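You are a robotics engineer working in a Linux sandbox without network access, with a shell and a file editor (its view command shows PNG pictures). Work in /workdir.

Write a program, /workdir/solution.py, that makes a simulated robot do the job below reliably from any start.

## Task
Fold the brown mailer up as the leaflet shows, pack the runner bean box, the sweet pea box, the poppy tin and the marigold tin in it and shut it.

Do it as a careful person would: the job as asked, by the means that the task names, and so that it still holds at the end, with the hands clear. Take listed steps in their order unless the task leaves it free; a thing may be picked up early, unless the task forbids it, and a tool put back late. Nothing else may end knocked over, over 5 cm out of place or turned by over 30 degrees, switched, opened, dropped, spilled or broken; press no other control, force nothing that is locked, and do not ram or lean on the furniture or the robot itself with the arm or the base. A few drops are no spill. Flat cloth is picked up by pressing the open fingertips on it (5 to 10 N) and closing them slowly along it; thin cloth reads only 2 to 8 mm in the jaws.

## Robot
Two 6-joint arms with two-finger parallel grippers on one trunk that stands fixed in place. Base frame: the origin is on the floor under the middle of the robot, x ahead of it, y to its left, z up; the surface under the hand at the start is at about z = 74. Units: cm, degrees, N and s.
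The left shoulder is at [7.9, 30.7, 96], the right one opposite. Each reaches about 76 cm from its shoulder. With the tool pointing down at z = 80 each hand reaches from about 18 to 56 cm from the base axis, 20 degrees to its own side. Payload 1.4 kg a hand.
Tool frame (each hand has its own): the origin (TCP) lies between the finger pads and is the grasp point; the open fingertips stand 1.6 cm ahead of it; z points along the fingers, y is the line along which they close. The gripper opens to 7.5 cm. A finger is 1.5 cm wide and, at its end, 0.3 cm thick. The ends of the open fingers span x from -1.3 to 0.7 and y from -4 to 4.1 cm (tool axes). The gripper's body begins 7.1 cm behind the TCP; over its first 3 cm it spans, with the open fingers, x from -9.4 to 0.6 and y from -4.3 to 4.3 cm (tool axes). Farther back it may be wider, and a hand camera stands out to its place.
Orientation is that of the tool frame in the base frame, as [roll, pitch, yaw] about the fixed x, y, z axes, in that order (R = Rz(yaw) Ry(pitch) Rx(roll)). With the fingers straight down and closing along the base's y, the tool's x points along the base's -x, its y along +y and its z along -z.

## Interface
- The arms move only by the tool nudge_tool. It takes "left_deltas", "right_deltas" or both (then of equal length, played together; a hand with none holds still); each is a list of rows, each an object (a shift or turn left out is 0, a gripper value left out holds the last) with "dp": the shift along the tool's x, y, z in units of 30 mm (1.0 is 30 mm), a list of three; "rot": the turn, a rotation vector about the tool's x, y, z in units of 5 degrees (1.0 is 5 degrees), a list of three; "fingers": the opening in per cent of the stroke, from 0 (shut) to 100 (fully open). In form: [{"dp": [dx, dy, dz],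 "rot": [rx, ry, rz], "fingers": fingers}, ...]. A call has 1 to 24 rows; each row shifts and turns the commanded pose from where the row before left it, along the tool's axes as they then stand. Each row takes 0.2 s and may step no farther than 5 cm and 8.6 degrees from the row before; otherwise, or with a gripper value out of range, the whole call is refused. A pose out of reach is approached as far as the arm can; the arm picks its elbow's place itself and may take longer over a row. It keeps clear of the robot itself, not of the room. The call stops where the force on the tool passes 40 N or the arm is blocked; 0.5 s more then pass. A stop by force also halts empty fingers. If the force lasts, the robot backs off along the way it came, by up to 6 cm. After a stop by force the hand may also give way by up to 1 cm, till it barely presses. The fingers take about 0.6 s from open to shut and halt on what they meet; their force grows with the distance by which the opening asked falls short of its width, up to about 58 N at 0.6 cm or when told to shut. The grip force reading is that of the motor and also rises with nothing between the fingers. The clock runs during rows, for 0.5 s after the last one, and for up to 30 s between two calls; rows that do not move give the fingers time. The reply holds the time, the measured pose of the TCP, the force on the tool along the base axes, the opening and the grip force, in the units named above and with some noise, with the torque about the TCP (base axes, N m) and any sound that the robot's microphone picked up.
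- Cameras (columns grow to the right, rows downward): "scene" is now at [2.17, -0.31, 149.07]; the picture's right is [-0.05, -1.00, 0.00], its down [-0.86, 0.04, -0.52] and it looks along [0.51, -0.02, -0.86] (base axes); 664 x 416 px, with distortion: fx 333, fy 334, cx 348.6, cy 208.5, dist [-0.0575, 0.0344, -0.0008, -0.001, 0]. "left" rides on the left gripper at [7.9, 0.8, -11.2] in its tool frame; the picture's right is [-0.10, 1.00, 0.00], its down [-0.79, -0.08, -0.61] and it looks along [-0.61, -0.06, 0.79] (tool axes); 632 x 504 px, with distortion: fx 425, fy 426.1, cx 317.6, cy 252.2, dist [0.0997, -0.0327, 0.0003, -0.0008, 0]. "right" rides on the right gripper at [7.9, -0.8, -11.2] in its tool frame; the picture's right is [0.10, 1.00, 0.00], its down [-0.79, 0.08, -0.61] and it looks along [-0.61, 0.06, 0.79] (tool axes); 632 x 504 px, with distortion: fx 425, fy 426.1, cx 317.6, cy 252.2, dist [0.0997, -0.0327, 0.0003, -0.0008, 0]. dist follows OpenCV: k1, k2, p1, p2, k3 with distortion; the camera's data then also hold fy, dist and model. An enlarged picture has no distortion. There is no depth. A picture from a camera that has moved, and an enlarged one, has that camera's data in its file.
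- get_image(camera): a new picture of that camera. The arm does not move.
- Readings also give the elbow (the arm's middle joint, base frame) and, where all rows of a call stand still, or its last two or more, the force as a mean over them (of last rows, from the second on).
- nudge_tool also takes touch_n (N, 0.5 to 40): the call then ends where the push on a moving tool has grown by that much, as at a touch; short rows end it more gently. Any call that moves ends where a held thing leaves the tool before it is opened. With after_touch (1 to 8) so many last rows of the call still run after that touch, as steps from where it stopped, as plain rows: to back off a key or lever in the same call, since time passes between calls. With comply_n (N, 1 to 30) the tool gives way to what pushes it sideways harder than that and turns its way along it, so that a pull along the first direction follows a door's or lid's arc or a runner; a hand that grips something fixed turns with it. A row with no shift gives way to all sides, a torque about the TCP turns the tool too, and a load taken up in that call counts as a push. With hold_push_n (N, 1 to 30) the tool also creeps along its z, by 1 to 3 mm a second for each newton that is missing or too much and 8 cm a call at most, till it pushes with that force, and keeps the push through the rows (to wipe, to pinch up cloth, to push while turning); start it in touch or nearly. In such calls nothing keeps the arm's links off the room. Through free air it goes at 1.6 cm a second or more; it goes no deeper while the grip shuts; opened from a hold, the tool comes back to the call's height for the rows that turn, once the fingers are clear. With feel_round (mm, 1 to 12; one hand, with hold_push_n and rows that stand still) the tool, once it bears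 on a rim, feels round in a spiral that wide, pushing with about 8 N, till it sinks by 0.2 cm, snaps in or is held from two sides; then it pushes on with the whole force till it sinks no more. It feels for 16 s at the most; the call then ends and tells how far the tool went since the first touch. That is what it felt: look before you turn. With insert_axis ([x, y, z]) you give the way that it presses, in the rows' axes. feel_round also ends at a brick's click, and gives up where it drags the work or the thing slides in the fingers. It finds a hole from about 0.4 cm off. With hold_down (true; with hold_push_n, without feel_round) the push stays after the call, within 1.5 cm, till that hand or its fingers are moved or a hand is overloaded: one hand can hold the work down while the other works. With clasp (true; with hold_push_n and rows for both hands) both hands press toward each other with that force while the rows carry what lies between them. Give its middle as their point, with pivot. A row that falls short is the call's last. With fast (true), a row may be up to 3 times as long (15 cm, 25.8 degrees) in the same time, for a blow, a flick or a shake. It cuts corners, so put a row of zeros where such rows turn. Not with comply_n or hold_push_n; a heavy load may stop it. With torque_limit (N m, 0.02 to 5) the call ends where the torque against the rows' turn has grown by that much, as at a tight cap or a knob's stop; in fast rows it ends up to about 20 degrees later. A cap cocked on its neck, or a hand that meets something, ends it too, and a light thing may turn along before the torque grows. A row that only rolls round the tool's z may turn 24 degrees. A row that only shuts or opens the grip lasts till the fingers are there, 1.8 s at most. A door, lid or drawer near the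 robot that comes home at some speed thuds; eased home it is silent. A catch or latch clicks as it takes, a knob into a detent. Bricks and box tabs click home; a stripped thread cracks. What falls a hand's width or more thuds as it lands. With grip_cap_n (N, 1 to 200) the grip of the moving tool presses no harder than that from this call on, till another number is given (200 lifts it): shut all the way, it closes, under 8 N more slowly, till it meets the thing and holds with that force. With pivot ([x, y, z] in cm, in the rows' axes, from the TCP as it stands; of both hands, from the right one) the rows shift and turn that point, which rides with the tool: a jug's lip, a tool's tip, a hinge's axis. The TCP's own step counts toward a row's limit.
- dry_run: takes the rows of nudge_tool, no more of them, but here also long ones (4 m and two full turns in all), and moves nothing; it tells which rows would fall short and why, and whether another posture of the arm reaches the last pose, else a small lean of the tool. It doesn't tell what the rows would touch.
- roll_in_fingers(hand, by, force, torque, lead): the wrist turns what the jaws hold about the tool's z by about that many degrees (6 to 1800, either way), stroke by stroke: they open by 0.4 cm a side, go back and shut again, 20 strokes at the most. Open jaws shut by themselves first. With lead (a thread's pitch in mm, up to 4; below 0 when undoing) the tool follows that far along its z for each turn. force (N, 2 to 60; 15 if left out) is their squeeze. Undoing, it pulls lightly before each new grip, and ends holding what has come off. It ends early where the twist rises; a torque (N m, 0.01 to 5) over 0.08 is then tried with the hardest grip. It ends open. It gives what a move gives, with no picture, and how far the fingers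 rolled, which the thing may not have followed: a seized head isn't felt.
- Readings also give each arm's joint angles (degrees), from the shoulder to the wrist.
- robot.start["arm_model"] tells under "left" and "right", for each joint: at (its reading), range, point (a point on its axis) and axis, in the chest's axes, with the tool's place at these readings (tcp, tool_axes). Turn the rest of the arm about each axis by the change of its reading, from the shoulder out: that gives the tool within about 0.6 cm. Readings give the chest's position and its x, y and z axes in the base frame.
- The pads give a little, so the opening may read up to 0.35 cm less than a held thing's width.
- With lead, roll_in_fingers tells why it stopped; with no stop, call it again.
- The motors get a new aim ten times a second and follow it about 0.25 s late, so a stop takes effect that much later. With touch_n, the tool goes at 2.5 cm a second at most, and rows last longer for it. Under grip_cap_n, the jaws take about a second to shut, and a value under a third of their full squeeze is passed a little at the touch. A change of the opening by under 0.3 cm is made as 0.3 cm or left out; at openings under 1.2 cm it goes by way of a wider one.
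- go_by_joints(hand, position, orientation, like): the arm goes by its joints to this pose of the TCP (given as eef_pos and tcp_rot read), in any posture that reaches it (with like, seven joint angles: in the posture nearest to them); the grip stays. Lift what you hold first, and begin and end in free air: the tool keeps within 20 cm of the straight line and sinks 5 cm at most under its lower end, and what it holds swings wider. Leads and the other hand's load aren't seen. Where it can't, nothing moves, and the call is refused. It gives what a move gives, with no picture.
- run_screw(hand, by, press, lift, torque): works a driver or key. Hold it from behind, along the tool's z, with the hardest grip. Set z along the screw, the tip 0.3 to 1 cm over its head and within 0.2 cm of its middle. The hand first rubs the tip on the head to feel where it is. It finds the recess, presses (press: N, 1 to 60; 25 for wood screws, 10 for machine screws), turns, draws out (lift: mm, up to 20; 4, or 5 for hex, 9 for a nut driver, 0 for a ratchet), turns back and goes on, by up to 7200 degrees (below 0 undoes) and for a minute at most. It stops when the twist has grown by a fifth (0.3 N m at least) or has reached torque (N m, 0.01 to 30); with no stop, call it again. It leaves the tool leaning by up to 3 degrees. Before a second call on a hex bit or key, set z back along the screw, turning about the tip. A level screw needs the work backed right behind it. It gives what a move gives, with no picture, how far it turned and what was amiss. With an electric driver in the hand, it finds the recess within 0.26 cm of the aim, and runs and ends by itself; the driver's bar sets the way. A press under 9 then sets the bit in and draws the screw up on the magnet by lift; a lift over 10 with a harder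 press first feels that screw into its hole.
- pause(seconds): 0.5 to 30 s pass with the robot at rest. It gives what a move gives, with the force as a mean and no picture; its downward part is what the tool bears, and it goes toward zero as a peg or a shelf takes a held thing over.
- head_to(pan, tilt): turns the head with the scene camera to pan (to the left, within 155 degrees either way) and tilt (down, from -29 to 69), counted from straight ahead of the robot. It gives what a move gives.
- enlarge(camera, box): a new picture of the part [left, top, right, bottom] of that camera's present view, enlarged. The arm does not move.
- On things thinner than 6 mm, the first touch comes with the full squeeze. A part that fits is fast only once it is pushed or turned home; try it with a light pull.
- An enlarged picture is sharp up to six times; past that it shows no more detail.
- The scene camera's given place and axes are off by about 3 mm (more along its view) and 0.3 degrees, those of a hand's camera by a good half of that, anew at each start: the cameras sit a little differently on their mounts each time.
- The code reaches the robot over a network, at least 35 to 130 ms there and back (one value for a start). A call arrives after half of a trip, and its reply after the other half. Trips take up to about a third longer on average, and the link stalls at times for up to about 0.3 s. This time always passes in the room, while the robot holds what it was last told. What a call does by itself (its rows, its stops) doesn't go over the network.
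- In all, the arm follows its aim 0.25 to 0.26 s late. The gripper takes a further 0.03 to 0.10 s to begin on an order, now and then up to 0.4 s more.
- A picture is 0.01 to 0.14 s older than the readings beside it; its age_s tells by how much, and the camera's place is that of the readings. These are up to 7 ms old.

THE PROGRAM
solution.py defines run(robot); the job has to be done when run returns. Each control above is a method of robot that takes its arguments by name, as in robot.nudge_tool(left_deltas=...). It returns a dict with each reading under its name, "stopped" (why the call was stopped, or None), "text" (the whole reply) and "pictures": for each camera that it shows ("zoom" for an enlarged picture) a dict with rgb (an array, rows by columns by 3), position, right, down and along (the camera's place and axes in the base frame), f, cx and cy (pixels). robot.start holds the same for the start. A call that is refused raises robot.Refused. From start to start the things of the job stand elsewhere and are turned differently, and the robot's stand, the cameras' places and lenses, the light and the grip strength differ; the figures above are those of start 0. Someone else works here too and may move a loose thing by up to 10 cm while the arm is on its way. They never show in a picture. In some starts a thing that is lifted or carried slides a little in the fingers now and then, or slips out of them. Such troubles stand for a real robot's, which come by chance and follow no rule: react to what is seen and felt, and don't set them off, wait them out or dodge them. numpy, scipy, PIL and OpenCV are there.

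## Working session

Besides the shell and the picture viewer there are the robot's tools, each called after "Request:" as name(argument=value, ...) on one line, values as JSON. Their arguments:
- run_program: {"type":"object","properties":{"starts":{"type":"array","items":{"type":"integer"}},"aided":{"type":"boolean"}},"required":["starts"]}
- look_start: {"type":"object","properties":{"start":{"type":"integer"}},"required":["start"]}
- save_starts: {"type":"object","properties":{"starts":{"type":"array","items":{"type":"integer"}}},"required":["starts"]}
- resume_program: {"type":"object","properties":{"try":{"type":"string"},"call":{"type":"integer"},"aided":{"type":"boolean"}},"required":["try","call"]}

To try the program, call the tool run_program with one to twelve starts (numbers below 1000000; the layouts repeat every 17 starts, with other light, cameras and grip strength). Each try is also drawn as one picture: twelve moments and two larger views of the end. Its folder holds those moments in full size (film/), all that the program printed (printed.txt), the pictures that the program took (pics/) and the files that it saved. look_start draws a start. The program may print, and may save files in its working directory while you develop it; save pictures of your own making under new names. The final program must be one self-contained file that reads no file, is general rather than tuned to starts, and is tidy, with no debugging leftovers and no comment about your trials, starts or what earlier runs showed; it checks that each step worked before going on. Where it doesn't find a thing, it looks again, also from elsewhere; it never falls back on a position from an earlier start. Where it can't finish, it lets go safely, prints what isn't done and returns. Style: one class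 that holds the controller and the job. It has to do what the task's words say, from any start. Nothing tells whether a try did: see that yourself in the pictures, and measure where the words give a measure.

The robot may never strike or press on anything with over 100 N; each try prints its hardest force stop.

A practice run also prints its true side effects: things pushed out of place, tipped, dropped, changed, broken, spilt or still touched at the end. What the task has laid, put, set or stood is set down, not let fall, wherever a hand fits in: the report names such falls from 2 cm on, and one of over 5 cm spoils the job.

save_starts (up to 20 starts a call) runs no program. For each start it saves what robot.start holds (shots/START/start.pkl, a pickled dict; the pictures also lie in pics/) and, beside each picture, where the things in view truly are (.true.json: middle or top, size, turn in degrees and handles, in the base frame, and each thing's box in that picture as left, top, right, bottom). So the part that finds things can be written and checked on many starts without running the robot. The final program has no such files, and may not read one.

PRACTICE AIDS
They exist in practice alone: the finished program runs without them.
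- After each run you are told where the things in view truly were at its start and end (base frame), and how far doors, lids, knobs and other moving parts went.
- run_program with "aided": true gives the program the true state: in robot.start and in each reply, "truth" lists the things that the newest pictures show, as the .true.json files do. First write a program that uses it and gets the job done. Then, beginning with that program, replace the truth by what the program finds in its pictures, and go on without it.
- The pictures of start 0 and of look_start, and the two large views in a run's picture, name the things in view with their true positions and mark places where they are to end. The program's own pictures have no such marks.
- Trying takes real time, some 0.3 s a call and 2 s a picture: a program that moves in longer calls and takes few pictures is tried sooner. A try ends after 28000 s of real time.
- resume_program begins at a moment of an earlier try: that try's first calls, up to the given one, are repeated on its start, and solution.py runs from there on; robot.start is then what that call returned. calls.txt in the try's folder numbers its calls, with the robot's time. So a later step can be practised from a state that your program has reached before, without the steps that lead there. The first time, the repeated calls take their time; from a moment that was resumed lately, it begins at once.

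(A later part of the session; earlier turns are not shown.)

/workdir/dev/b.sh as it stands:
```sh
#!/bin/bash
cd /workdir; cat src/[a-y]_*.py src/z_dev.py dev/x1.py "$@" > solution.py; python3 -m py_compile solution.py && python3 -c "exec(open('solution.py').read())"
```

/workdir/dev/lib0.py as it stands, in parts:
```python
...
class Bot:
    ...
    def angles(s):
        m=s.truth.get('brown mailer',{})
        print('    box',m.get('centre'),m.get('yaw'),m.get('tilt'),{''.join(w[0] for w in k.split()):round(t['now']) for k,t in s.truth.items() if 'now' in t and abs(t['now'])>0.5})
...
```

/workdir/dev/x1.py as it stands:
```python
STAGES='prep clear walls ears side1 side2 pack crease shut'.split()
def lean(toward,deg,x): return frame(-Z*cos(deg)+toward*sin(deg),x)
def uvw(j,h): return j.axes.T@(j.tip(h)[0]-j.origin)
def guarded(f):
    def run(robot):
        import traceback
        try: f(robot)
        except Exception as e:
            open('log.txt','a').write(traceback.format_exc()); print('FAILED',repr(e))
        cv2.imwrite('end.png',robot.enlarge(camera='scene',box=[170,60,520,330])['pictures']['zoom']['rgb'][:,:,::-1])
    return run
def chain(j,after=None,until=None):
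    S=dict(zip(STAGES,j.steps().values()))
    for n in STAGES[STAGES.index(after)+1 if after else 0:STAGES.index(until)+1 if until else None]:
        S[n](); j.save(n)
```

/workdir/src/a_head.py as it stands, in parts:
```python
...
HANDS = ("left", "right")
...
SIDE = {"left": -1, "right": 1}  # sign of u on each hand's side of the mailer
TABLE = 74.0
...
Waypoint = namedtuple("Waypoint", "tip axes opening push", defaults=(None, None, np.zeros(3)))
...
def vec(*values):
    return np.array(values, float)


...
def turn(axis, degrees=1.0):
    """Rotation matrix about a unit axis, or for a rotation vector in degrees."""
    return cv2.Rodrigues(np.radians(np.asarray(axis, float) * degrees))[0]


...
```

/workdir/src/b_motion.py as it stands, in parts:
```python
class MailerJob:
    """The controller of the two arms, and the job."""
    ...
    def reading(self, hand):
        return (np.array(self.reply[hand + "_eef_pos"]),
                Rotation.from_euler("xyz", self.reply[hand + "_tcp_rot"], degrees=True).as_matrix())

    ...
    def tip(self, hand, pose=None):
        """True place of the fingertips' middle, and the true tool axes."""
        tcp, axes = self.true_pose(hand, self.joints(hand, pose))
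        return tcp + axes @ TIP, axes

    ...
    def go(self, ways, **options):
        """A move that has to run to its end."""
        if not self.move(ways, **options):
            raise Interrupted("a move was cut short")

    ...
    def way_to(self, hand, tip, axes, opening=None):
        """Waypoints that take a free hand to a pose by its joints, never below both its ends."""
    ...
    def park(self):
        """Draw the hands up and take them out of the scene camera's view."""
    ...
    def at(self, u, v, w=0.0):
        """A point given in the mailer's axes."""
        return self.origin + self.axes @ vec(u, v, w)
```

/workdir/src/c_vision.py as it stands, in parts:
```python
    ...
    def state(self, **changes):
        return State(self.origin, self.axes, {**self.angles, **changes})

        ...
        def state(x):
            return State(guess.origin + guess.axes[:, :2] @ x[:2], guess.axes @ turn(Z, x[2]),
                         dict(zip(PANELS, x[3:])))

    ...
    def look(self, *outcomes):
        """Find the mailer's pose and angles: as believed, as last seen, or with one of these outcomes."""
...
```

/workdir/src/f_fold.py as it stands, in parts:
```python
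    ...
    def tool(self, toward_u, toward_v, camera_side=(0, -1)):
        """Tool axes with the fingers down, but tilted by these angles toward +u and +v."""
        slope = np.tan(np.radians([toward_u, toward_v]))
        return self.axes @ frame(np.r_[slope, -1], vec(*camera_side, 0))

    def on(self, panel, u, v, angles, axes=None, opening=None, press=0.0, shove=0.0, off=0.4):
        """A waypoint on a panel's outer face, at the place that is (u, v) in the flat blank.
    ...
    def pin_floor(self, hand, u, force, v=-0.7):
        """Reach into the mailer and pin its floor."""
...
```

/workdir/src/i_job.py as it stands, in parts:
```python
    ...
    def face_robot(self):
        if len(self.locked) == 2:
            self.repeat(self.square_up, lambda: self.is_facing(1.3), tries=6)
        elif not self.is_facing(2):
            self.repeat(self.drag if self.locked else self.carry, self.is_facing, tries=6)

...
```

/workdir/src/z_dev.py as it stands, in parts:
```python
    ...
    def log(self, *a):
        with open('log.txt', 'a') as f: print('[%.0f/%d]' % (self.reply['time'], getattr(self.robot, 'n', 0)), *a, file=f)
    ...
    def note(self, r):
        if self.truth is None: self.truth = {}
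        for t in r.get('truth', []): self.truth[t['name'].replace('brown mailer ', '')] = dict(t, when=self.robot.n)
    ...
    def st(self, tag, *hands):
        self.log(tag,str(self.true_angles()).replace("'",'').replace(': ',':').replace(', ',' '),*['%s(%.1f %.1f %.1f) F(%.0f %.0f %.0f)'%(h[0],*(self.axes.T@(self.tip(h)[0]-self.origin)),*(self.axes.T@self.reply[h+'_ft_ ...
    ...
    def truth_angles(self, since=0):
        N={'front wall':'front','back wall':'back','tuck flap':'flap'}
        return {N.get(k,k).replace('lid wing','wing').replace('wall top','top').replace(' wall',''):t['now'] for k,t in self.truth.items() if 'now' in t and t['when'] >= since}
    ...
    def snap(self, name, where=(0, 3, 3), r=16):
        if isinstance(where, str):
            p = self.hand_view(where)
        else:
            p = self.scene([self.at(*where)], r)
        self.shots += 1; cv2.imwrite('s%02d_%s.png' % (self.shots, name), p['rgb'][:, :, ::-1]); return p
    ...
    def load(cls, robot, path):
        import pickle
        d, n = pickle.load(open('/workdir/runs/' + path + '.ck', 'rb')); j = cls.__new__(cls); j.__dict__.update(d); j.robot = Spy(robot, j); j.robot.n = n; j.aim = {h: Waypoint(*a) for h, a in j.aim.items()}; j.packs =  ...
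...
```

```bash
cd /workdir && cut -c1-170 runs/122_start317/log.txt | grep -v "held thing" | awk 'NR<=34' ; echo ...; grep -n -E "LOOK|astride|^\S+ \(" runs/122_start317/log.txt | cut -c1-200 | head -24
```

```text
[563/216] LOOK6 42.7 -3.7/-89 front:76 back:71 lfe:99 lbe:91 lw:5 rfe:96 rbe:90 mis 0.000 | err -0.1 0.1/0 
[563/216] CHECKPOINT resumed 122_start317 call 216
[574/219] pinned {rfe:95 rbe:88 fw:76 bw:73 lfe:98 lbe:90} l(-0.0 -1.5 0.2) F(-4 -4 23) box 0.1 -0.1 0.1/0
[590/226] square {rfe:95 rbe:88 fw:81 bw:89 lfe:98 lbe:90} box 0.2 -0.2 0.1/-1
[600/230] lift 8 lag -0.14 {riw:38 rwt:14 rfe:95 rbe:88 fw:81 bw:89 lfe:98 lbe:90} r(18.4 -0.2 4.8) F(6 -0 4) box 0.2 -0.2 0.1/-1
[604/232] ramp {riw:15 rfe:95 rbe:88 fw:81 bw:89 lfe:98 lbe:90} r(23.9 0.1 0.9) F(-1 -2 2) box 0.2 -0.2 0.1/-1
[610/234] up {riw:28 rwt:12 rfe:95 row:90 rbe:90 fw:81 bw:89 lfe:98 lbe:90} r(11.6 -0.3 7.1) F(3 1 0) box 0.2 -0.2 0.1/-1
[613/235] over {riw:45 rwt:74 rfe:94 row:90 rbe:90 fw:81 bw:87 lfe:97 lbe:90} r(9.9 0.3 3.9) F(0 1 2) box 0.1 0.0 0.1/0
[614/236] gap 4.6 gap 4.37 grip 2 o90.4 t75.7 i55.8 f82 b87 (7.8 0.1 3.2) Fz 1 
[616/237] gap 3.2 gap 3.20 grip 1 o89.4 t72.7 i80.8 f82 b87 (8.5 -0.0 1.9) Fz 3 
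[616/238] gap 2.3 gap 2.21 grip 2 o90.3 t73.1 i92.3 f82 b87 (8.9 -0.0 1.4) Fz 4 
[623/242] pinched gap 0.92 grip 6 o90.0 t68.7 i111.3 f82 b86 (9.7 -0.3 1.7) Fz 0 
[624/243]   down 9 gap 0.92 grip 7 o90.1 t68.7 i111.3 f82 b86 (10.0 -0.8 1.3) Fz 9 
[625/244]   down 14 gap 0.94 grip 8 o90.3 t69.3 i110.7 f83 b86 (9.9 -0.9 1.1) Fz 13 
[626/245]   down 19 gap 0.92 grip 7 o90.3 t69.9 i110.1 f83 b86 (10.1 -1.2 0.4) Fz 13 
[631/248] pinched gap 0.92 grip 7 o90.0 t67.5 i112.4 f82 b86 (10.1 -0.6 1.3) Fz -0 
[632/249]   down 9 gap 0.92 grip 7 o90.3 t67.6 i112.4 f82 b86 (10.3 -1.4 0.7) Fz 4 
[637/252] pinched gap 0.92 grip 7 o90.1 t67.1 i112.8 f82 b86 (10.2 -0.8 1.5) Fz -1 
[638/253]   down 9 gap 0.92 grip 7 o90.4 t67.1 i112.8 f82 b86 (10.2 -1.4 0.8) Fz 2 
[642/256] pinched gap 0.92 grip 6 o90.1 t67.0 i112.9 f82 b86 (10.0 -0.7 1.5) Fz -0 
[643/257]   down 9 gap 0.92 grip 7 o90.4 t67.0 i112.9 f82 b86 (10.2 -1.4 0.7) Fz 6 
[648/260] pinched gap 0.92 grip 7 o90.0 t67.4 i112.5 f82 b85 (10.1 -0.6 1.7) Fz -0 
[649/261]   down 9 gap 0.92 grip 7 o90.4 t67.4 i112.5 f82 b85 (10.2 -1.4 0.8) Fz 5 
[650/262]   down 14 gap 0.92 grip 8 o90.4 t67.6 i112.4 f82 b85 (10.3 -1.5 0.7) Fz 10 
[655/265] pinched gap 0.92 grip 7 o90.0 t67.4 i112.6 f82 b85 (9.9 -0.6 1.6) Fz -1 
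[656/266]   down 9 gap 0.92 grip 7 o90.3 t67.4 i112.5 f82 b85 (10.1 -1.2 0.8) Fz 6 
[660/269] pinched gap 0.92 grip 6 o90.0 t67.4 i112.5 f82 b85 (9.8 -0.5 1.6) Fz -0 
[661/270]   down 9 gap 0.92 grip 6 o90.3 t67.4 i112.5 f82 b85 (10.1 -1.2 0.8) Fz 5 
[662/271]   down 14 gap 0.92 grip 7 o90.3 t67.6 i112.4 f82 b85 (10.1 -1.2 0.8) Fz 11 
[667/274] pinched gap 0.92 grip 7 o90.0 t67.4 i112.5 f82 b85 (9.8 -0.6 1.6) Fz -1 
[668/275]   down 9 gap 0.92 grip 7 o90.3 t67.4 i112.5 f82 b85 (10.0 -1.3 0.8) Fz 8 
[673/278] pinched gap 0.92 grip 6 o90.1 t66.4 i113.5 f82 b85 (9.7 -0.5 1.6) Fz -1 
[674/279]   down 9 gap 0.92 grip 7 o90.3 t66.4 i113.5 f82 b85 (10.1 -1.3 0.8) Fz 6 
[678/282] pinched gap 0.92 grip 7 o90.1 t66.6 i113.3 f82 b84 (9.8 -0.5 1.7) Fz -0 
...
1:[563/216] LOOK6 42.7 -3.7/-89 front:76 back:71 lfe:99 lbe:91 lw:5 rfe:96 rbe:90 mis 0.000 | err -0.1 0.1/0 
47:[716/307] LOOK7 42.7 -3.9/-90 front:78 back:82 lfe:98 lbe:89 rfe:91 rbe:90 rw:6 ro:51 rt:48 ri:62 mis 0.000 | err -0.1 0.2/-0 ri:68 rt:41
50:[748/318] astride {riw:68 rwt:41 rfe:89 row:52 rbe:88 fw:81 bw:86 lfe:97 lbe:89} r(10.8 -0.3 6.2) F(1 -2 0) box 0.2 -0.4 0.1/-2
51:[750/319] (70, 38, 7.5, 2) {riw:68 rwt:41 rfe:89 row:75 rbe:88 fw:81 bw:86 lfe:97 lbe:89} r(8.5 -0.4 6.9) F(0 -0 -1) box 0.2 -0.4 0.1/-2
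52:[751/320] (90, 35, 7.5, 3.5) {riw:68 rwt:41 rfe:90 row:90 rbe:91 fw:81 bw:86 lfe:97 lbe:89} r(7.1 -0.4 6.9) F(5 3 -0) box 0.2 -0.4 0.1/-2
53:[752/321] (90, 30, 4.4, 3.5) {riw:68 rwt:41 rfe:92 row:91 rbe:96 fw:81 bw:86 lfe:97 lbe:89} r(8.3 -0.4 6.0) F(4 0 -1) box 0.2 -0.3 0.1/-2
54:[753/322] (90, 12, 4.4, 3.5) {riw:68 rwt:41 rfe:92 row:91 rbe:96 fw:81 bw:86 lfe:97 lbe:89} r(7.9 -0.4 5.4) F(3 -1 0) box 0.2 -0.3 0.1/-2
55:[754/323] (90, 0, 4.4, 3) {riw:72 rwt:44 rfe:92 row:91 rbe:96 fw:81 bw:86 lfe:97 lbe:89} r(7.8 -0.4 4.9) F(4 -4 -0) box 0.2 -0.3 0.1/-2
96:[867/397] LOOK8 42.1 -3.9/-91 front:79 back:82 lfe:98 lbe:90 rfe:88 rbe:90 ro:52 rt:48 ri:62 mis 0.000 | err -0.1 0.2/-0 ri:70 rt:41
99:[899/408] astride {riw:70 rwt:41 rfe:89 row:52 rbe:88 fw:81 bw:86 lfe:96 lbe:89} r(10.9 -0.3 6.2) F(1 -2 1) box 0.3 -0.3 0.1/-2
100:[900/409] (70, 38, 7.5, 2) {riw:70 rwt:41 rfe:89 row:76 rbe:88 fw:81 bw:86 lfe:96 lbe:89} r(8.5 -0.4 6.9) F(1 0 -2) box 0.3 -0.3 0.1/-2
101:[902/410] (90, 35, 7.5, 3.5) {riw:70 rwt:41 rfe:90 row:90 rbe:91 fw:81 bw:86 lfe:96 lbe:89} r(7.1 -0.4 6.9) F(5 -1 0) box 0.3 -0.3 0.1/-2
102:[903/411] (90, 30, 4.4, 3.5) {riw:70 rwt:41 rfe:92 row:91 rbe:95 fw:81 bw:86 lfe:96 lbe:89} r(8.2 -0.4 6.0) F(4 -1 -1) box 0.2 -0.3 0.1/-2
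103:[904/412] (90, 12, 4.4, 3.5) {riw:70 rwt:41 rfe:92 row:91 rbe:95 fw:81 bw:86 lfe:96 lbe:89} r(7.9 -0.5 5.5) F(4 -4 -2) box 0.2 -0.3 0.1/-2
104:[905/413] (90, 0, 4.4, 3) {riw:72 rwt:43 rfe:92 row:91 rbe:95 fw:81 bw:86 lfe:96 lbe:89} r(7.9 -0.5 5.0) F(3 -2 1) box 0.2 -0.3 0.1/-2
143:[1018/485] LOOK9 41.3 -4.2/-91 front:80 back:82 lfe:98 lbe:88 rfe:88 rbe:90 ro:52 rt:48 ri:62 mis 0.000 | err -0.0 0.1/-0 ri:71 rt:41
146:[1050/496] astride {riw:71 rwt:41 rfe:89 row:52 rbe:88 fw:81 bw:86 lfe:96 lbe:89} r(10.8 -0.2 6.2) F(0 -3 2) box 0.2 -0.2 0.1/-2
147:[1051/497] (70, 38, 7.5, 2) {riw:71 rwt:41 rfe:89 row:76 rbe:88 fw:81 bw:86 lfe:96 lbe:89} r(8.4 -0.3 6.9) F(1 1 -1) box 0.2 -0.2 0.1/-2
148:[1052/498] (90, 35, 7.5, 3.5) {riw:71 rwt:41 rfe:90 row:90 rbe:90 fw:81 bw:86 lfe:96 lbe:89} r(7.1 -0.4 6.9) F(3 -2 -1) box 0.2 -0.2 0.1/-2
149:[1053/499] (90, 30, 4.4, 3.5) {riw:71 rwt:41 rfe:92 row:91 rbe:94 fw:81 bw:86 lfe:96 lbe:89} r(8.2 -0.3 6.0) F(4 -3 -0) box 0.1 -0.2 0.1/-2
150:[1054/500] (90, 12, 4.4, 3.5) {riw:71 rwt:41 rfe:92 row:91 rbe:94 fw:81 bw:86 lfe:96 lbe:89} r(7.9 -0.4 5.4) F(4 -4 -2) box 0.1 -0.2 0.1/-2
151:[1056/501] (90, 0, 4.4, 3) {riw:73 rwt:42 rfe:92 row:91 rbe:94 fw:81 bw:86 lfe:96 lbe:89} r(7.8 -0.4 4.9) F(7 -4 -1) box 0.1 -0.2 0.1/-2
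194:[1171/577] LOOK10 40.8 -4.6/-92 front:79 back:82 lfe:98 lbe:90 rfe:91 rbe:90 ro:51 rt:50 ri:62 mis 0.000 | err -0.1 0.2/0 ri:71 rt:41
197:[1204/588] astride {riw:71 rwt:41 rfe:88 row:52 rbe:88 fw:81 bw:86 lfe:96 lbe:89} r(10.9 -0.4 6.4) F(1 -2 0) box 0.2 -0.3 0.1/-2
```

```bash
cd /workdir && sed -n 1,200p src/a_head.py | grep -n -E "PANELS|Panel|ear|LOCKED_SIDE|inner|outer|top" | head -40; cat > dev/e71.py <<'E'
def begin(robot):
    j=MailerJob.load(robot,'121_start317/ears')
    j.reply=robot.start; j.truth={}; j.note(robot.start); j.astray=True; j.park()
    j.robot.enlarge(camera='scene',box=[170,60,520,330])
    m=j.truth['brown mailer']; j.origin=vec(*m['centre'][:2],TABLE); j.axes=turn(Z,m['yaw']); j.angles.update(j.truth_angles()); j.seen=j.state()
    j.look()
    return j
@guarded
def run(robot):
    j=self=begin(robot); hand='right'; side=SIDE[hand]
    j.face_robot(); j.pin_floor('left',side,22); j.st('pinned','left')
    def back(angle, press=0.0, u=8.3):
        return self.on("back", side * u, 9.4, {"back": angle}, self.tool(-66 * side, 18), 0, press, off=1.1)
    def front(angle, press=0.0):
        return self.on("front", side * 4, -9.6, {"front": angle}, self.tool(-25 * side, 18, (side, -1)), 0, press)
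    wide = 1.2 * self.axes[:, 1]
    self.go({hand: self.way_to(hand, self.at(side * 19, 3, 7), back(0).axes, 0) + [(back(50, u=16).tip + wide, None), (back(50).tip + wide, None)]})
    self.go({hand: [back(70), back(92, 3.5)]}, step=1); j.st('back92',hand)
    self.go({hand: [back(90), back(70)]}, step=0.5); j.st('back70',hand)
    self.go({hand: [back(65, u=16), (self.at(side * 17, -4, 9), front(0).axes), (front(45).tip + 7 * Z, None), front(45)]}); j.st('f45',hand)
    self.go({hand: [front(70), front(91, 2)]}, step=1); j.st('f91 2',hand); j.snap('f2')
    self.go({hand: [front(70)]}, step=0.6); j.st('f70',hand)
    for p in (4,6):
        self.go({hand: [front(91, p)]}, step=1); j.st('f91 %d'%p,hand); j.snap('f%d'%p)
        self.go({hand: [front(70)]}, step=0.6); j.st('f70',hand)
E
dev/b.sh dev/e71.py
```

```text
68:MIDDLE_PANELS = {
75:SIDE_PANELS = {
76:    "front ear": ("front", (9.75, 0), (1, 0), [(9.75, -11.27), (12.53, -11.05), (15, -9.66),
78:    "back ear": ("back", (9.75, 0), (1, 0), [(9.75, 5.96), (14.62, 5.96), (15, 6.38),
82:    "outer": ("floor", (10.08, 0), (1, 0), [(10.08, -5.82), (15.9, -5.82), (15.9, 5.82), (10.08, 5.82)]),
83:    "top": ("outer", (15.9, 0), (1, 0), [(15.9, -5.4), (16.57, -5.37), (16.57, 5.37), (15.9, 5.4)]),
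84:    "inner": ("top", (16.57, 0), (1, 0), [(16.57, -5.37), (22.16, -5.08), (22.16, 5.08), (16.57, 5.37)])}
85:Panel = namedtuple("Panel", "parent crease way corners")
86:PANELS = {name: Panel(parent, crease, way, np.array(half + [(-u, v) for u, v in half[::-1]]))
87:          for name, (parent, crease, way, half) in MIDDLE_PANELS.items()}
88:PANELS.update({
89:    f"{hand} {name}": Panel(parent if parent in MIDDLE_PANELS else f"{hand} {parent}",
91:    for hand, side in SIDE.items() for name, (parent, crease, _, corners) in SIDE_PANELS.items()})
96:              "ear": (-35, 120), "wing": (-35, 120), "outer": (0, 95), "top": (0, 110), "inner": (0, 115)}
97:LOCKED_SIDE = {"outer": 90, "top": 86, "inner": 93, "front ear": 90, "back ear": 90}
160:    return {"front": 89, "back": 89.5, **{f"{hand} {part}": angle for part, angle in LOCKED_SIDE.items()}}
167:    for name, (parent, crease, way, _) in PANELS.items():
```

Request:
resume_program(try="120_start317", call=222, aided=true)

```text
start 317: the program ran to its end; ended at 595 s after 21 calls; force stops 0; side effects: seed mailer is still touched; picture: runs/123_start317/film.png
truly, at the start (base frame, cm): brown mailer middle [55.2, -15.1, 74.1], turned 109.0 degrees; runner bean box middle [73.7, 17.8, 75.0], turned -89.0 degrees; brown mailer inside top [54.8, -15.3, 74.3], turned 109.0 degrees; sweet pea box middle [40.6, 11.4, 74.9], turned 163.0 degrees; poppy tin middle [64.3, -47.7, 74.8], turned 128.0 degrees; marigold tin middle [50.9, -40.0, 74.8], turned -94.0 degrees; brown mailer left lid wing middle [42.7, -31.2, 74.1], turned to 0.0 degrees (shut 90.0, open 0.0); brown mailer tuck flap middle [31.6, -23.3, 74.1], turned to -0.0 degrees (shut 90.0, open 0.0)
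truly, at the end (base frame, cm): brown mailer middle [43.3, -3.8, 74.1], turned -87.0 degrees; runner bean box middle [53.8, 42.2, 75.0], turned 4.0 degrees; sweet pea box middle [40.1, 38.8, 74.9], turned -165.0 degrees; poppy tin middle [64.3, -47.7, 74.8], turned 128.0 degrees; brown mailer front wall middle [37.2, -4.2, 77.0], turned to 80.7 degrees (shut 90.0, open 0.0); brown mailer right front ear middle [40.3, -13.5, 77.3], turned to 94.7 degrees (shut 90.0, open 0.0); brown mailer back wall middle [49.1, -3.5, 77.1], turned to 87.9 degrees (shut 90.0, open 0.0); brown mailer left front ear middle [39.1, 5.4, 77.3], turned to 97.5 degrees (shut 90.0, open 0.0); brown mailer right back ear middle [47.2, -13.4, 77.0], turned to 87.9 degrees (shut 90.0, open 0.0); brown mailer lid middle [49.4, -3.4, 85.4], turned to 0.1 degrees (shut 90.0, open 0.0); brown mailer left outer wall middle [42.6, 9.2, 74.2], turned to 0.1 degrees (shut 90.0, open 0.0); brown mailer right outer wall middle [44.1, -16.8, 74.2], turned to 0.0 degrees (shut 90.0, open 0.0); brown mailer right wall top middle [44.3, -20.0, 74.2], turned to 0.2 degrees (shut 90.0, open 0.0); brown mailer left wall top middle [42.4, 12.4, 74.2], turned to 0.1 degrees (shut 90.0, open 0.0); brown mailer left lid wing middle [48.7, 7.6, 85.5], turned to 0.8 degrees (shut 90.0, open 0.0); brown mailer right lid wing middle [50.0, -14.5, 85.5], turned to 1.0 degrees (shut 90.0, open 0.0)
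truly, parts that move: brown mailer left lid wing turns from 90 (shut) to 0 (open) degrees: 0 at the start, 0 to 0.8 on the way, 0.8 at the end; brown mailer tuck flap turns from 90 (shut) to 0 (open) degrees: -0 at the start, -0 to -0 on the way, -0 at the end; brown mailer right inner wall turns from 90 (shut) to 0 (open) degrees: -0 at the start, -0 to -0 on the way, -0 at the end; brown mailer right wall top turns from 90 (shut) to 0 (open) degrees: 0.2 at the start, 0.2 to 0.2 on the way, 0.2 at the end; brown mailer right front ear turns from 90 (shut) to 0 (open) degrees: 94.8 at the start, 94.7 to 94.8 on the way, 94.7 at the end; brown mailer left inner wall turns from 90 (shut) to 0 (open) degrees: 0.1 at the start, 0.1 to 0.1 on the way, 0.1 at the end; brown mailer right outer wall turns from 90 (shut) to 0 (open) degrees: 0 at the start, 0 to 0 on the way, 0 at the end; brown mailer right lid wing turns from 90 (shut) to 0 (open) degrees: 1 at the start, 1 to 1 on the way, 1 at the end
```

```bash
cd /workdir && cut -c1-170 runs/123_start317/log.txt; ls runs/123_start317/*.png; python3 - <<'E'
import cv2,numpy as np,glob
ims=[cv2.imread(f) for f in sorted(glob.glob('runs/123_start317/s*.png'))]
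cv2.imwrite('/tmp/v.png',np.hstack([ims[0],ims[-1]]))
E
```

```text
[563/216] LOOK6 42.7 -3.7/-89 front:76 back:71 lfe:99 lbe:91 lw:6 rfe:96 rbe:90 mis 0.000 | err -0.1 0.1/0 
[575/219] pinned {rfe:95 rbe:88 fw:76 bw:73 lfe:98 lbe:90} l(-0.0 -1.4 0.2) F(-4 -3 23) box 0.1 -0.1 0.1/0
[581/221] back92 {rfe:95 rbe:88 fw:76 bw:92 lfe:98 lbe:90} r(8.3 6.6 3.0) F(-2 -0 -0) box 0.2 -0.2 0.1/-1
[582/222] back70 {rfe:95 rbe:88 fw:76 bw:90 lfe:98 lbe:90} r(8.4 8.0 3.2) F(-2 -5 2) box 0.2 -0.2 0.1/-1
[587/223] f45 {rfe:95 rbe:88 fw:76 bw:90 lfe:98 lbe:90} r(3.9 -8.6 2.9) F(-0 0 1) box 0.2 -0.2 0.1/-1
[588/224] f91 2 {rfe:95 rbe:88 fw:92 bw:89 lfe:98 lbe:90} r(4.0 -6.1 4.2) F(1 -5 -0) box 0.2 -0.1 0.1/-1
[590/226] f70 {rfe:95 rbe:88 fw:83 bw:89 lfe:98 lbe:90} r(4.1 -7.5 3.6) F(-2 4 -0) box 0.2 -0.1 0.1/-1
[590/227] f91 4 {rfe:95 rbe:88 fw:92 bw:89 lfe:98 lbe:90} r(4.1 -5.7 4.2) F(0 -7 -1) box 0.2 0.1 0.1/0
[592/229] f70 {rfe:95 rbe:88 fw:81 bw:89 lfe:98 lbe:90} r(4.2 -7.5 3.5) F(2 -3 0) box 0.2 0.1 0.1/0
[593/230] f91 6 {rfe:95 rbe:88 fw:92 bw:88 lfe:98 lbe:90} r(4.2 -4.8 4.7) F(1 -7 -3) box 0.1 0.6 0.1/2
[594/232] f70 {rfe:95 rbe:88 fw:81 bw:88 lfe:98 lbe:90} r(4.3 -7.5 3.6) F(-0 -1 0) box 0.1 0.6 0.1/2
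runs/123_start317/end.png
runs/123_start317/film.png
runs/123_start317/s07_f2.png
runs/123_start317/s08_f4.png
runs/123_start317/s09_f6.png
```

View /tmp/v.png

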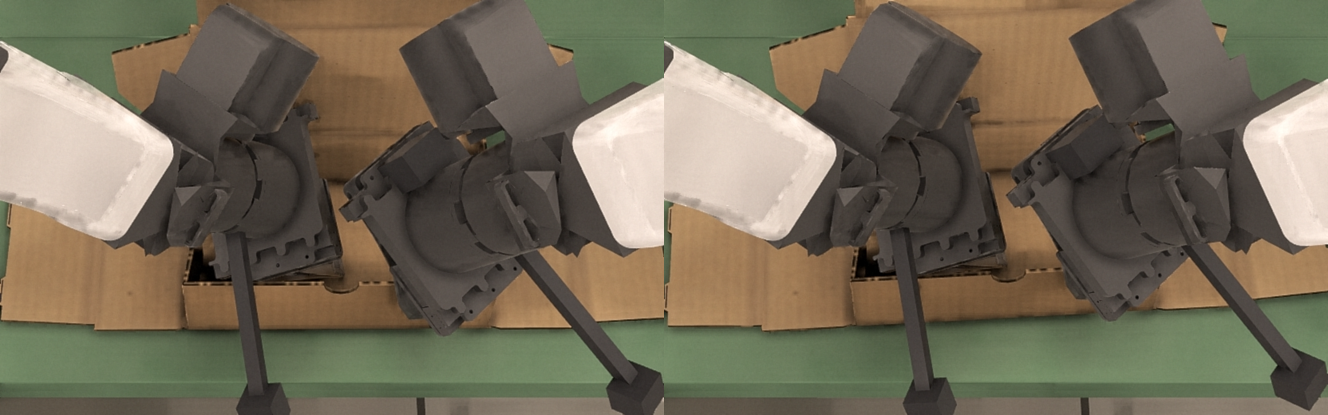

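```bash
cd /workdir && python3 - <<'E'
import cv2,numpy as np,glob
L=[l.split() for l in open('runs/120_start317/calls.txt')]
print(' '.join(f"{l[0]}:{float(l[1]):.0f}{'' if l[3]=='nudge_tool' else '['+l[3]+']'}" for l in L if l[0].isdigit() and 160<float(l[1])<470))
ims=[cv2.imread(f'runs/120_start317/pics/{n}_zoom.png') for n in (153,180,187,194)]
cv2.imwrite('/tmp/v.png',np.vstack([np.hstack(ims[:2]),np.hstack(ims[2:])]))
E
sed -n '/CHECKPOINT clear/,/CHECKPOINT walls/p' runs/121_start317/log.txt | cut -c1-170
echo; for d in runs/11[3-9]_* runs/10[0-9]_*; do [ -f $d/log.txt ] && grep -A1 -E "\] pressed \{" $d/log.txt | grep -v '^--' | head -2 | tr '\n' ' ' | sed -E 's/.*pressed (\{[^}]*\}).*LOOK[0-9]+ [^ ]+ [^ ]+ (.*) mis.*\|(.*)/\1 \2 \3/' | cut -c1-120 | sed "s|^|${d#runs/} |" ; [ -f $d/log.txt ] && grep -q -E "\] pressed \{" $d/log.txt && echo; done | grep -v '^$' | head -50
```

```text
114:163 115:166 116:171 117:172 118:173 119:174 120:179 121:179[get_image] 122:179[enlarge] 123:187 124:189 125:192 126:193 127:194 128:199 129:199[get_image] 130:199[enlarge] 131:205 132:207 133:209 134:211 135:214 136:216 137:219 138:220 139:223 140:224 141:228 142:229 143:234 144:235 145:240 146:241 147:264[pause] 148:286[pause] 149:290 150:293 151:296 152:296[enlarge] 153:306 154:310 155:314 156:316 157:320 158:320[enlarge] 159:327 160:331 161:334 162:335 163:340 164:341[enlarge] 165:348 166:349 167:350 168:354 169:358 170:372[pause] 171:375 172:376 173:381 174:385 175:388 176:389 177:391 178:395 179:395[enlarge] 180:405 181:406 182:410 183:414 184:416 185:418 186:420 187:424 188:424[enlarge] 189:433 190:434 191:435 192:438 193:442 194:457[pause] 195:459 196:460 197:463 198:467 199:467[enlarge]
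[165/121] CHECKPOINT clear 121_start317 call 121
[165/121] slide 27.5 -> 0.3 [array([11.4, 11.9]), array([-9.1, 22.7])] 9 [15, 0, 15, 15]
[192/130] slide 6.1 -> 0.3 [array([11.4, 11.9]), array([-9.1, 22.7])] 9 [0, 15, 15, 15]
[212/138] slide 6.1 -> 0.3 [array([ -0. , -10.9]), array([ 9.1, 22.7])] 9 [15, 0, 0, 0]
[246/151] lift 12 lag 0.03 {bw:30 row:2 fw:8} l(3.6 -4.5 9.8) F(2 -10 4) box -0.2 0.8 3.1/-0 tilt 31
[248/152] rocked {bw:7 row:2} box -0.1 -0.0 0.8/-0 tilt 7
[250/153] ramp {bw:7 row:2} l(3.0 -13.1 0.8) F(0 0 0) box -0.1 -0.0 0.8/-0 tilt 7
[261/158] front over {bw:7 rfe:-13 fw:141 lfe:-13} l(2.9 -3.4 2.0) F(2 -7 13) box -0.2 -0.0 0.1/-0
[266/159] ramp {bw:7 rfe:-17 fw:144 lfe:-17} r(3.0 29.5 1.1) F(0 1 0) box -0.3 0.1 0.1/-0
[272/161] back over {l:2 bw:136 rfe:-18 fw:144 lfe:-17} r(3.3 1.4 4.1) F(2 3 5) l(3.0 -3.2 1.9) F(1 -5 14) box -0.3 0.1 0.1/-0
[273/164] pressed {l:2 bw:143 rbe:-14 rfe:-22 fw:146} r(3.3 1.3 3.8) F(1 5 7) l(3.0 -3.1 2.0) F(0 -8 11) box -0.3 0.1 0.1/-0
[327/168] LOOK1 47.4 -1.1/180 front:88 back:82 lfe:-6 rfe:-8 mis 0.000 | err -0.1 -0.1/-0 
[327/168] carry left 6
[350/174] LOOK2 43.2 -2.9/-124 front:86 back:82 lfe:-8 rfe:-11 mis 0.000 | err -0.0 -0.0/-0 
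[350/174] carry left 9
[370/180] LOOK3 40.3 -4.0/-90 front:85 back:80 lfe:-8 rfe:-12 mis 0.000 | err -0.1 0.1/-0 
[370/180] CHECKPOINT walls 121_start317 call 180

119_start1011 {rfe:-16 fw:144 rbe:-20 bw:145 l:-2} front:86 back:84 lbe:-7 rfe:-6 rbe:-6  err 0.0 -0.4/1  
119_start1012 {rbe:-23 rfe:-22 fw:146 bw:146} front:88 back:84 lfe:-7 lbe:-10 rfe:-10 rbe:-8  err -0.3 -0.4/-0  
119_start1021 {lfe:-24 l:2 bw:143 lbe:-15 fw:146} front:86 back:84 lfe:-10 rfe:-7  err -0.3 0.1/0  
119_start1022 {bw:145 fw:143 lfe:-13 lbe:-21} front:86 back:85 lbe:-8 rbe:-6  err -0.3 0.6/-0  
119_start1047 {rbe:-15 bw:143 rfe:-12 fw:142} front:86 back:82  err -0.1 -0.3/0  
119_start1052 {bw:143 l:2 fw:145 lfe:-20 lbe:-14} front:88 back:82 lfe:-7 lo:18 lt:7 li:6 rfe:-7  err 0.3 0.1/-0  
119_start1054 {l:2 lbe:-19 bw:145 fw:145 lfe:-20} front:86 back:84 lfe:-9 lbe:-6 lo:18 rfe:-8  err 0.4 0.1/0  
119_start1084 {bw:144 l:2 lfe:-9 fw:141 lbe:-18} front:86 back:83 rbe:-6  err -0.5 0.1/0  
119_start302 {rbe:-25 lfe:-10 lbe:-25 fw:141 bw:146} front:86 back:82 lid:5 rbe:-8  err 0.0 0.0/-1  
119_start303 {lfe:-17 lbe:-20 fw:144 bw:145} front:86 back:84 flap:6 lfe:-6 lbe:-8  err -0.1 -0.2/1  
102_start201 {lfe:-12 lbe:-27 fw:142 bw:147} front:85 back:85 lbe:-11  err 0.2 -0.0/-0  
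102_start202 {bw:144 fw:145 lbe:-18 lfe:-20} front:87 back:84 lfe:-8 rfe:-7  err 0.4 -0.3/0  
102_start203 {lfe:-27 lbe:-15 bw:143 fw:148} front:88 back:84 lfe:-13 lo:8 lt:8 li:7 rfe:-9  err 0.2 -0.1/-0  
102_start205 {l:2 lbe:-17 bw:144 fw:146 lfe:-22} front:87 back:84 lfe:-8 rfe:-7 rbe:-6  err -0.1 -0.1/0  
102_start210 {fw:142 rfe:-11 bw:145 rbe:-20} front:86 back:83 lbe:-7 rbe:-6  err -0.5 0.3/-0  
102_start213 {rbe:-27 bw:147 lfe:-13 lbe:-27 fw:143} front:86 back:85 lbe:-8 rbe:-12 ro:6  err -0.7 0.0/-0  
102_start215 {rbe:-25 bw:147 rfe:-12 fw:142} front:86 back:85 lbe:-6 rbe:-10  err -0.1 -0.0/0  
102_start217 {rbe:-22 bw:146 l:2 fw:140 lbe:-22 lfe:-9} front:86 back:84 rbe:-10  err -0.0 0.1/-0  
108_start200 {rbe:-24 bw:146 lfe:-14 fw:143 lbe:-24} front:86 back:85 rbe:-10  err -0.3 0.3/0  
109_start200 {rlw:99 llw:100 l:91 tf:88} front:89 back:90 lid:91 flap:83 lw:100 rw:102  err 0.3 0.1/-0  
```

View /tmp/v.png

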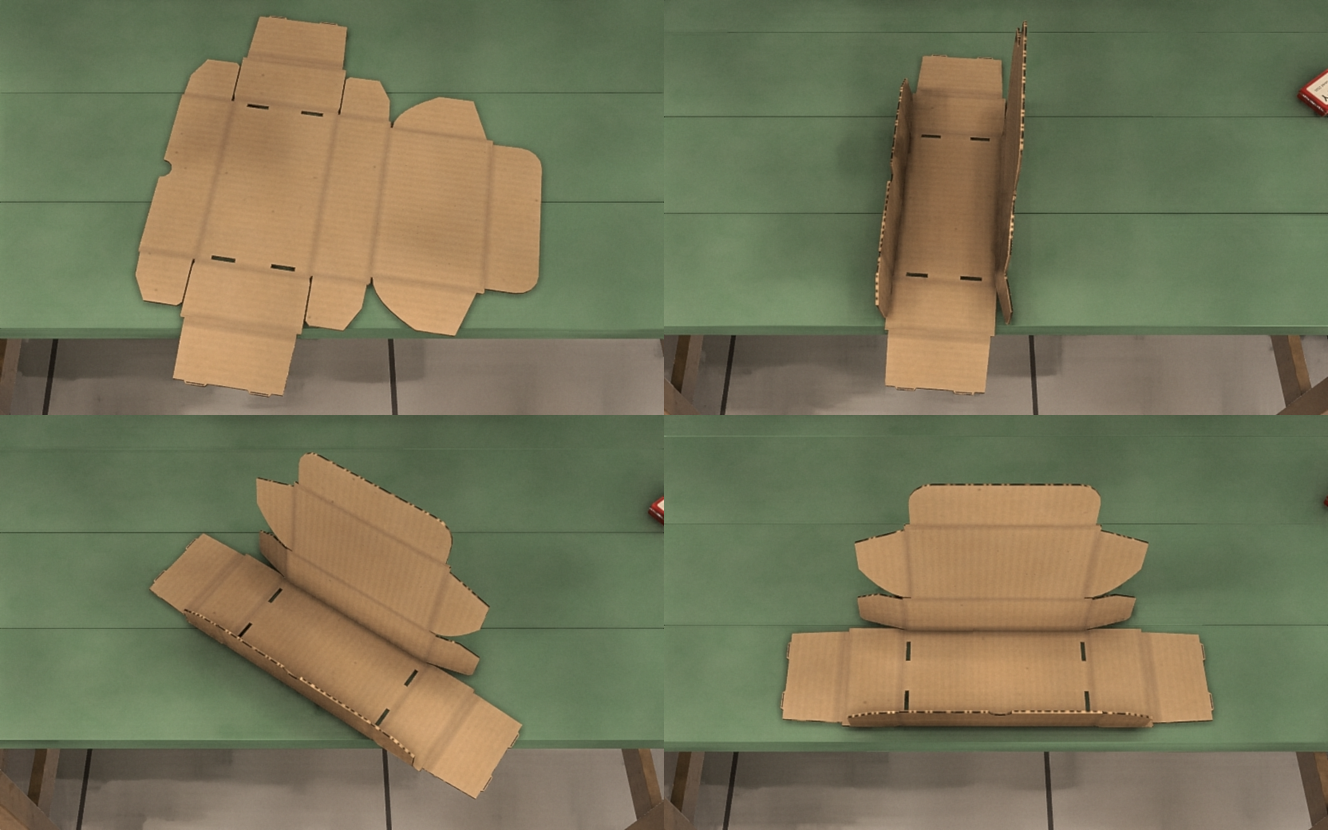

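```bash
cd /workdir && cat > dev/e72.py <<'E'
@guarded
def run(robot):
    j=MailerJob.load(robot,'121_start317/clear')
    j.reply=robot.start; j.truth={}; j.note(robot.start)
    for h in HANDS: j.command[h]=j.reading(h); j.aim[h]=Waypoint(*j.tip(h))
    j.reply=j.robot.pause(seconds=0.5)
    j.robot.enlarge(camera='scene',box=[170,60,520,330])
    m=j.truth['brown mailer']; j.origin=vec(*m['centre'][:2],TABLE); j.axes=turn(Z,m['yaw'])
    j.st('now',*HANDS); j.log(j.truth_angles(), m['centre'], m['yaw'])
    j.snap('a'); j.snap('l','left'); j.snap('r','right')
E
dev/b.sh dev/e72.py
```

```text
(no output)
```

Request:
resume_program(try="120_start317", call=147, aided=true)

```text
start 317: the program ran to its end; ended at 265 s after 6 calls; force stops 0; side effects: seed mailer front is still touched; seed mailer back is still touched; picture: runs/124_start317/film.png
truly, at the start (base frame, cm): brown mailer middle [55.2, -15.1, 74.1], turned 109.0 degrees; runner bean box middle [73.7, 17.8, 75.0], turned -89.0 degrees; brown mailer inside top [54.8, -15.3, 74.3], turned 109.0 degrees; sweet pea box middle [40.6, 11.4, 74.9], turned 163.0 degrees; poppy tin middle [64.3, -47.7, 74.8], turned 128.0 degrees; marigold tin middle [50.9, -40.0, 74.8], turned -94.0 degrees; brown mailer left lid wing middle [42.7, -31.2, 74.1], turned to 0.0 degrees (shut 90.0, open 0.0); brown mailer tuck flap middle [31.6, -23.3, 74.1], turned to -0.0 degrees (shut 90.0, open 0.0)
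truly, at the end (base frame, cm): brown mailer middle [48.7, 0.9, 74.1], turned 172.0 degrees; brown mailer inside top [48.7, 0.5, 74.3], turned 172.0 degrees; sweet pea box middle [40.1, 38.8, 74.9], turned -165.0 degrees; marigold tin middle [39.6, -55.0, 74.8], turned 144.0 degrees; brown mailer front wall middle [49.2, 4.5, 76.2], turned to 135.7 degrees (shut 90.0, open 0.0); brown mailer back wall middle [48.3, -2.2, 75.7], turned to 148.3 degrees (shut 90.0, open 0.0); brown mailer lid middle [49.3, 4.8, 80.1], turned to 0.1 degrees (shut 90.0, open 0.0); brown mailer right back ear middle [36.4, -1.4, 76.6], turned to -28.6 degrees (shut 90.0, open 0.0); brown mailer right lid wing middle [38.3, 6.4, 80.1], turned to 0.1 degrees (shut 90.0, open 0.0); brown mailer right front ear middle [37.1, 6.2, 76.1], turned to -1.7 degrees (shut 90.0, open 0.0); brown mailer tuck flap middle [50.2, 11.6, 84.2], turned to 1.1 degrees (shut 90.0, open 0.0); brown mailer right outer wall middle [35.8, 2.7, 74.2], turned to 0.0 degrees (shut 90.0, open 0.0); brown mailer right wall top middle [32.6, 3.1, 74.2], turned to -0.1 degrees (shut 90.0, open 0.0); brown mailer left lid wing middle [60.2, 3.4, 80.1], turned to 0.4 degrees (shut 90.0, open 0.0); brown mailer left back ear middle [60.0, -4.6, 76.6], turned to -28.6 degrees (shut 90.0, open 0.0); brown mailer right inner wall middle [29.5, 3.5, 74.1], turned to -0.0 degrees (shut 90.0, open 0.0)
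truly, parts that move: brown mailer left lid wing turns from 90 (shut) to 0 (open) degrees: 0 at the start, 0 to 0.4 on the way, 0.4 at the end; brown mailer tuck flap turns from 90 (shut) to 0 (open) degrees: -0 at the start, -0.1 to 1.1 on the way, 1.1 at the end; brown mailer lid turns from 90 (shut) to 0 (open) degrees: -0 at the start, -0.2 to 0.9 on the way, 0.1 at the end; brown mailer left back ear turns from 90 (shut) to 0 (open) degrees: 0 at the start, -28.6 to 0.4 on the way, -28.6 at the end; brown mailer back wall turns from 90 (shut) to 0 (open) degrees: -0 at the start, -0 to 148.3 on the way, 148.3 at the end; brown mailer right inner wall turns from 90 (shut) to 0 (open) degrees: 0 at the start, 0 to 0 on the way, -0 at the end; brown mailer right wall top turns from 90 (shut) to 0 (open) degrees: 0 at the start, -0.1 to 0 on the way, -0.1 at the end; brown mailer right outer wall turns from 90 (shut) to 0 (open) degrees: -0 at the start, -0 to 2.1 on the way, 0 at the end
```

```bash
cd /workdir && cut -c1-220 runs/124_start317/log.txt | head -3; python3 - <<'E'
import cv2,numpy as np,glob
ims=[cv2.imread(f) for f in sorted(glob.glob('runs/124_start317/s*.png'))]
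h=420
cv2.imwrite('/tmp/v.png',np.hstack([cv2.resize(i,(int(i.shape[1]*h/i.shape[0]),h)) for i in ims]))
E
for d in runs/1[01][0-9]_* runs/121*; do [ -f $d/log.txt ] && grep -E "\] (front over|pressed) \{.*fw" $d/log.txt | sed -E 's/^\S+ (front over|pressed) \{.*fw:([0-9]+)[^}]*\}/\2/; s/box.*//' | tr '\n' '|' | sed "s|^|${d#runs/} |" | grep . ; done | cut -c1-150
```

```text
[265/123] now {fw:136 bw:148 rbe:-28 rfe:-2} l(2.5 -4.7 1.2) F(-1 -6 10) r(3.1 0.6 3.1) F(0 7 8) box 0.0 0.0 0.1/0
[265/123] {'front': 135.7, 'back': 148.3, 'lid': 0.1, 'right back ear': -28.4, 'right wing': 0.1, 'right front ear': -1.7, 'flap': 1.1, 'right outer': 0.0, 'right top': -0.1, 'left wing': 0.4} [48.7, 0.9, 74.1] 172.0
102_start201 140 r(-3.1 -3.4 1.8) F(-0 -8 14) |142 l(-2.9 1.7 3.8) F(-2 12 13) r(-3.1 -3.0 1.8) F(-0 -7 12) |
102_start202 141 r(-2.8 -2.9 2.2) F(-0 -6 12) |145 l(-3.2 1.4 3.8) F(-2 6 8) r(-2.8 -2.7 2.2) F(-1 -5 11) |
102_start203 143 r(-2.9 -3.0 2.3) F(1 -9 13) |148 l(-3.1 1.3 3.7) F(-0 7 11) r(-2.9 -2.8 2.2) F(-2 -7 10) |
102_start205 141 r(-2.9 -2.8 2.4) F(0 -5 13) |146 l(-3.1 1.4 3.8) F(2 6 9) r(-3.0 -2.6 2.3) F(-0 -5 12) |
102_start210 138 l(3.2 -2.8 2.2) F(-0 -2 14) |142 r(3.4 1.3 4.0) F(3 6 7) l(3.2 -2.7 2.1) F(1 -4 11) |
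102_start213 140 l(-3.3 -3.0 2.0) F(-1 -6 13) |143 r(-2.6 1.6 3.8) F(1 8 9) l(-3.3 -2.8 2.0) F(2 -7 11) |
102_start215 140 l(2.8 -3.7 1.6) F(4 -7 16) |142 r(3.0 1.5 3.8) F(-3 7 7) l(2.8 -3.3 1.6) F(1 -7 11) |
102_start217 138 l(-3.1 -3.0 2.0) F(1 -3 15) |140 r(-2.7 1.6 3.9) F(3 7 8) l(-3.1 -2.9 2.0) F(0 -5 10) |
108_start200 140 l(-3.2 -2.8 2.1) F(0 -4 14) |143 r(-2.6 1.5 3.8) F(-1 6 8) l(-3.1 -2.7 2.1) F(-0 -6 12) |
119_start1011 141 l(2.8 -2.7 2.3) F(2 -5 15) |144 r(3.2 1.6 3.8) F(0 8 11) l(2.8 -2.6 2.2) F(-0 -4 10) |
119_start1012 142 l(2.8 -2.8 2.3) F(1 -6 13) |146 r(3.2 1.4 3.7) F(2 10 9) l(2.8 -2.7 2.3) F(2 -10 14) |
119_start1021 141 r(-2.8 -2.8 2.3) F(-1 -4 15) |146 l(-3.2 1.4 3.9) F(-1 6 8) r(-2.9 -2.6 2.2) F(-2 -5 11) |
119_start1022 140 r(-3.0 -3.2 2.0) F(-1 -6 12) |143 l(-3.5 1.5 3.8) F(-2 8 7) r(-3.0 -3.0 2.0) F(-1 -7 11) |
119_start1047 139 l(3.1 -3.2 1.8) F(-0 -7 13) |142 r(3.3 1.6 3.7) F(2 7 10) l(3.0 -3.1 1.9) F(1 -5 11) |
119_start1052 142 r(-2.6 -3.0 2.2) F(0 -6 12) |145 l(-3.1 1.3 3.7) F(-1 7 10) r(-2.6 -2.9 2.2) F(-0 -5 9) |
119_start1054 141 r(-2.7 -3.1 2.1) F(0 -5 13) |145 l(-3.0 1.5 3.8) F(0 7 7) r(-2.8 -2.9 2.0) F(-3 -6 13) |
119_start1084 138 l(-3.0 -3.0 2.0) F(-1 -4 11) |141 r(-2.6 1.3 3.9) F(2 6 8) l(-3.0 -2.8 2.0) F(-2 -6 9) |
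119_start302 138 l(-3.1 -3.1 1.9) F(-2 -6 14) |141 r(-2.6 1.6 3.7) F(1 8 10) l(-3.1 -2.9 1.9) F(1 -5 10) |
119_start303 141 r(-3.1 -3.2 1.9) F(-2 -6 13) |144 l(-3.3 1.5 3.8) F(-1 9 10) r(-3.1 -3.0 1.9) F(1 -7 10) |
121_start317 141 l(2.9 -3.4 2.0) F(2 -7 13) |146 r(3.3 1.3 3.8) F(1 5 7) l(3.0 -3.1 2.0) F(0 -8 11) |
```

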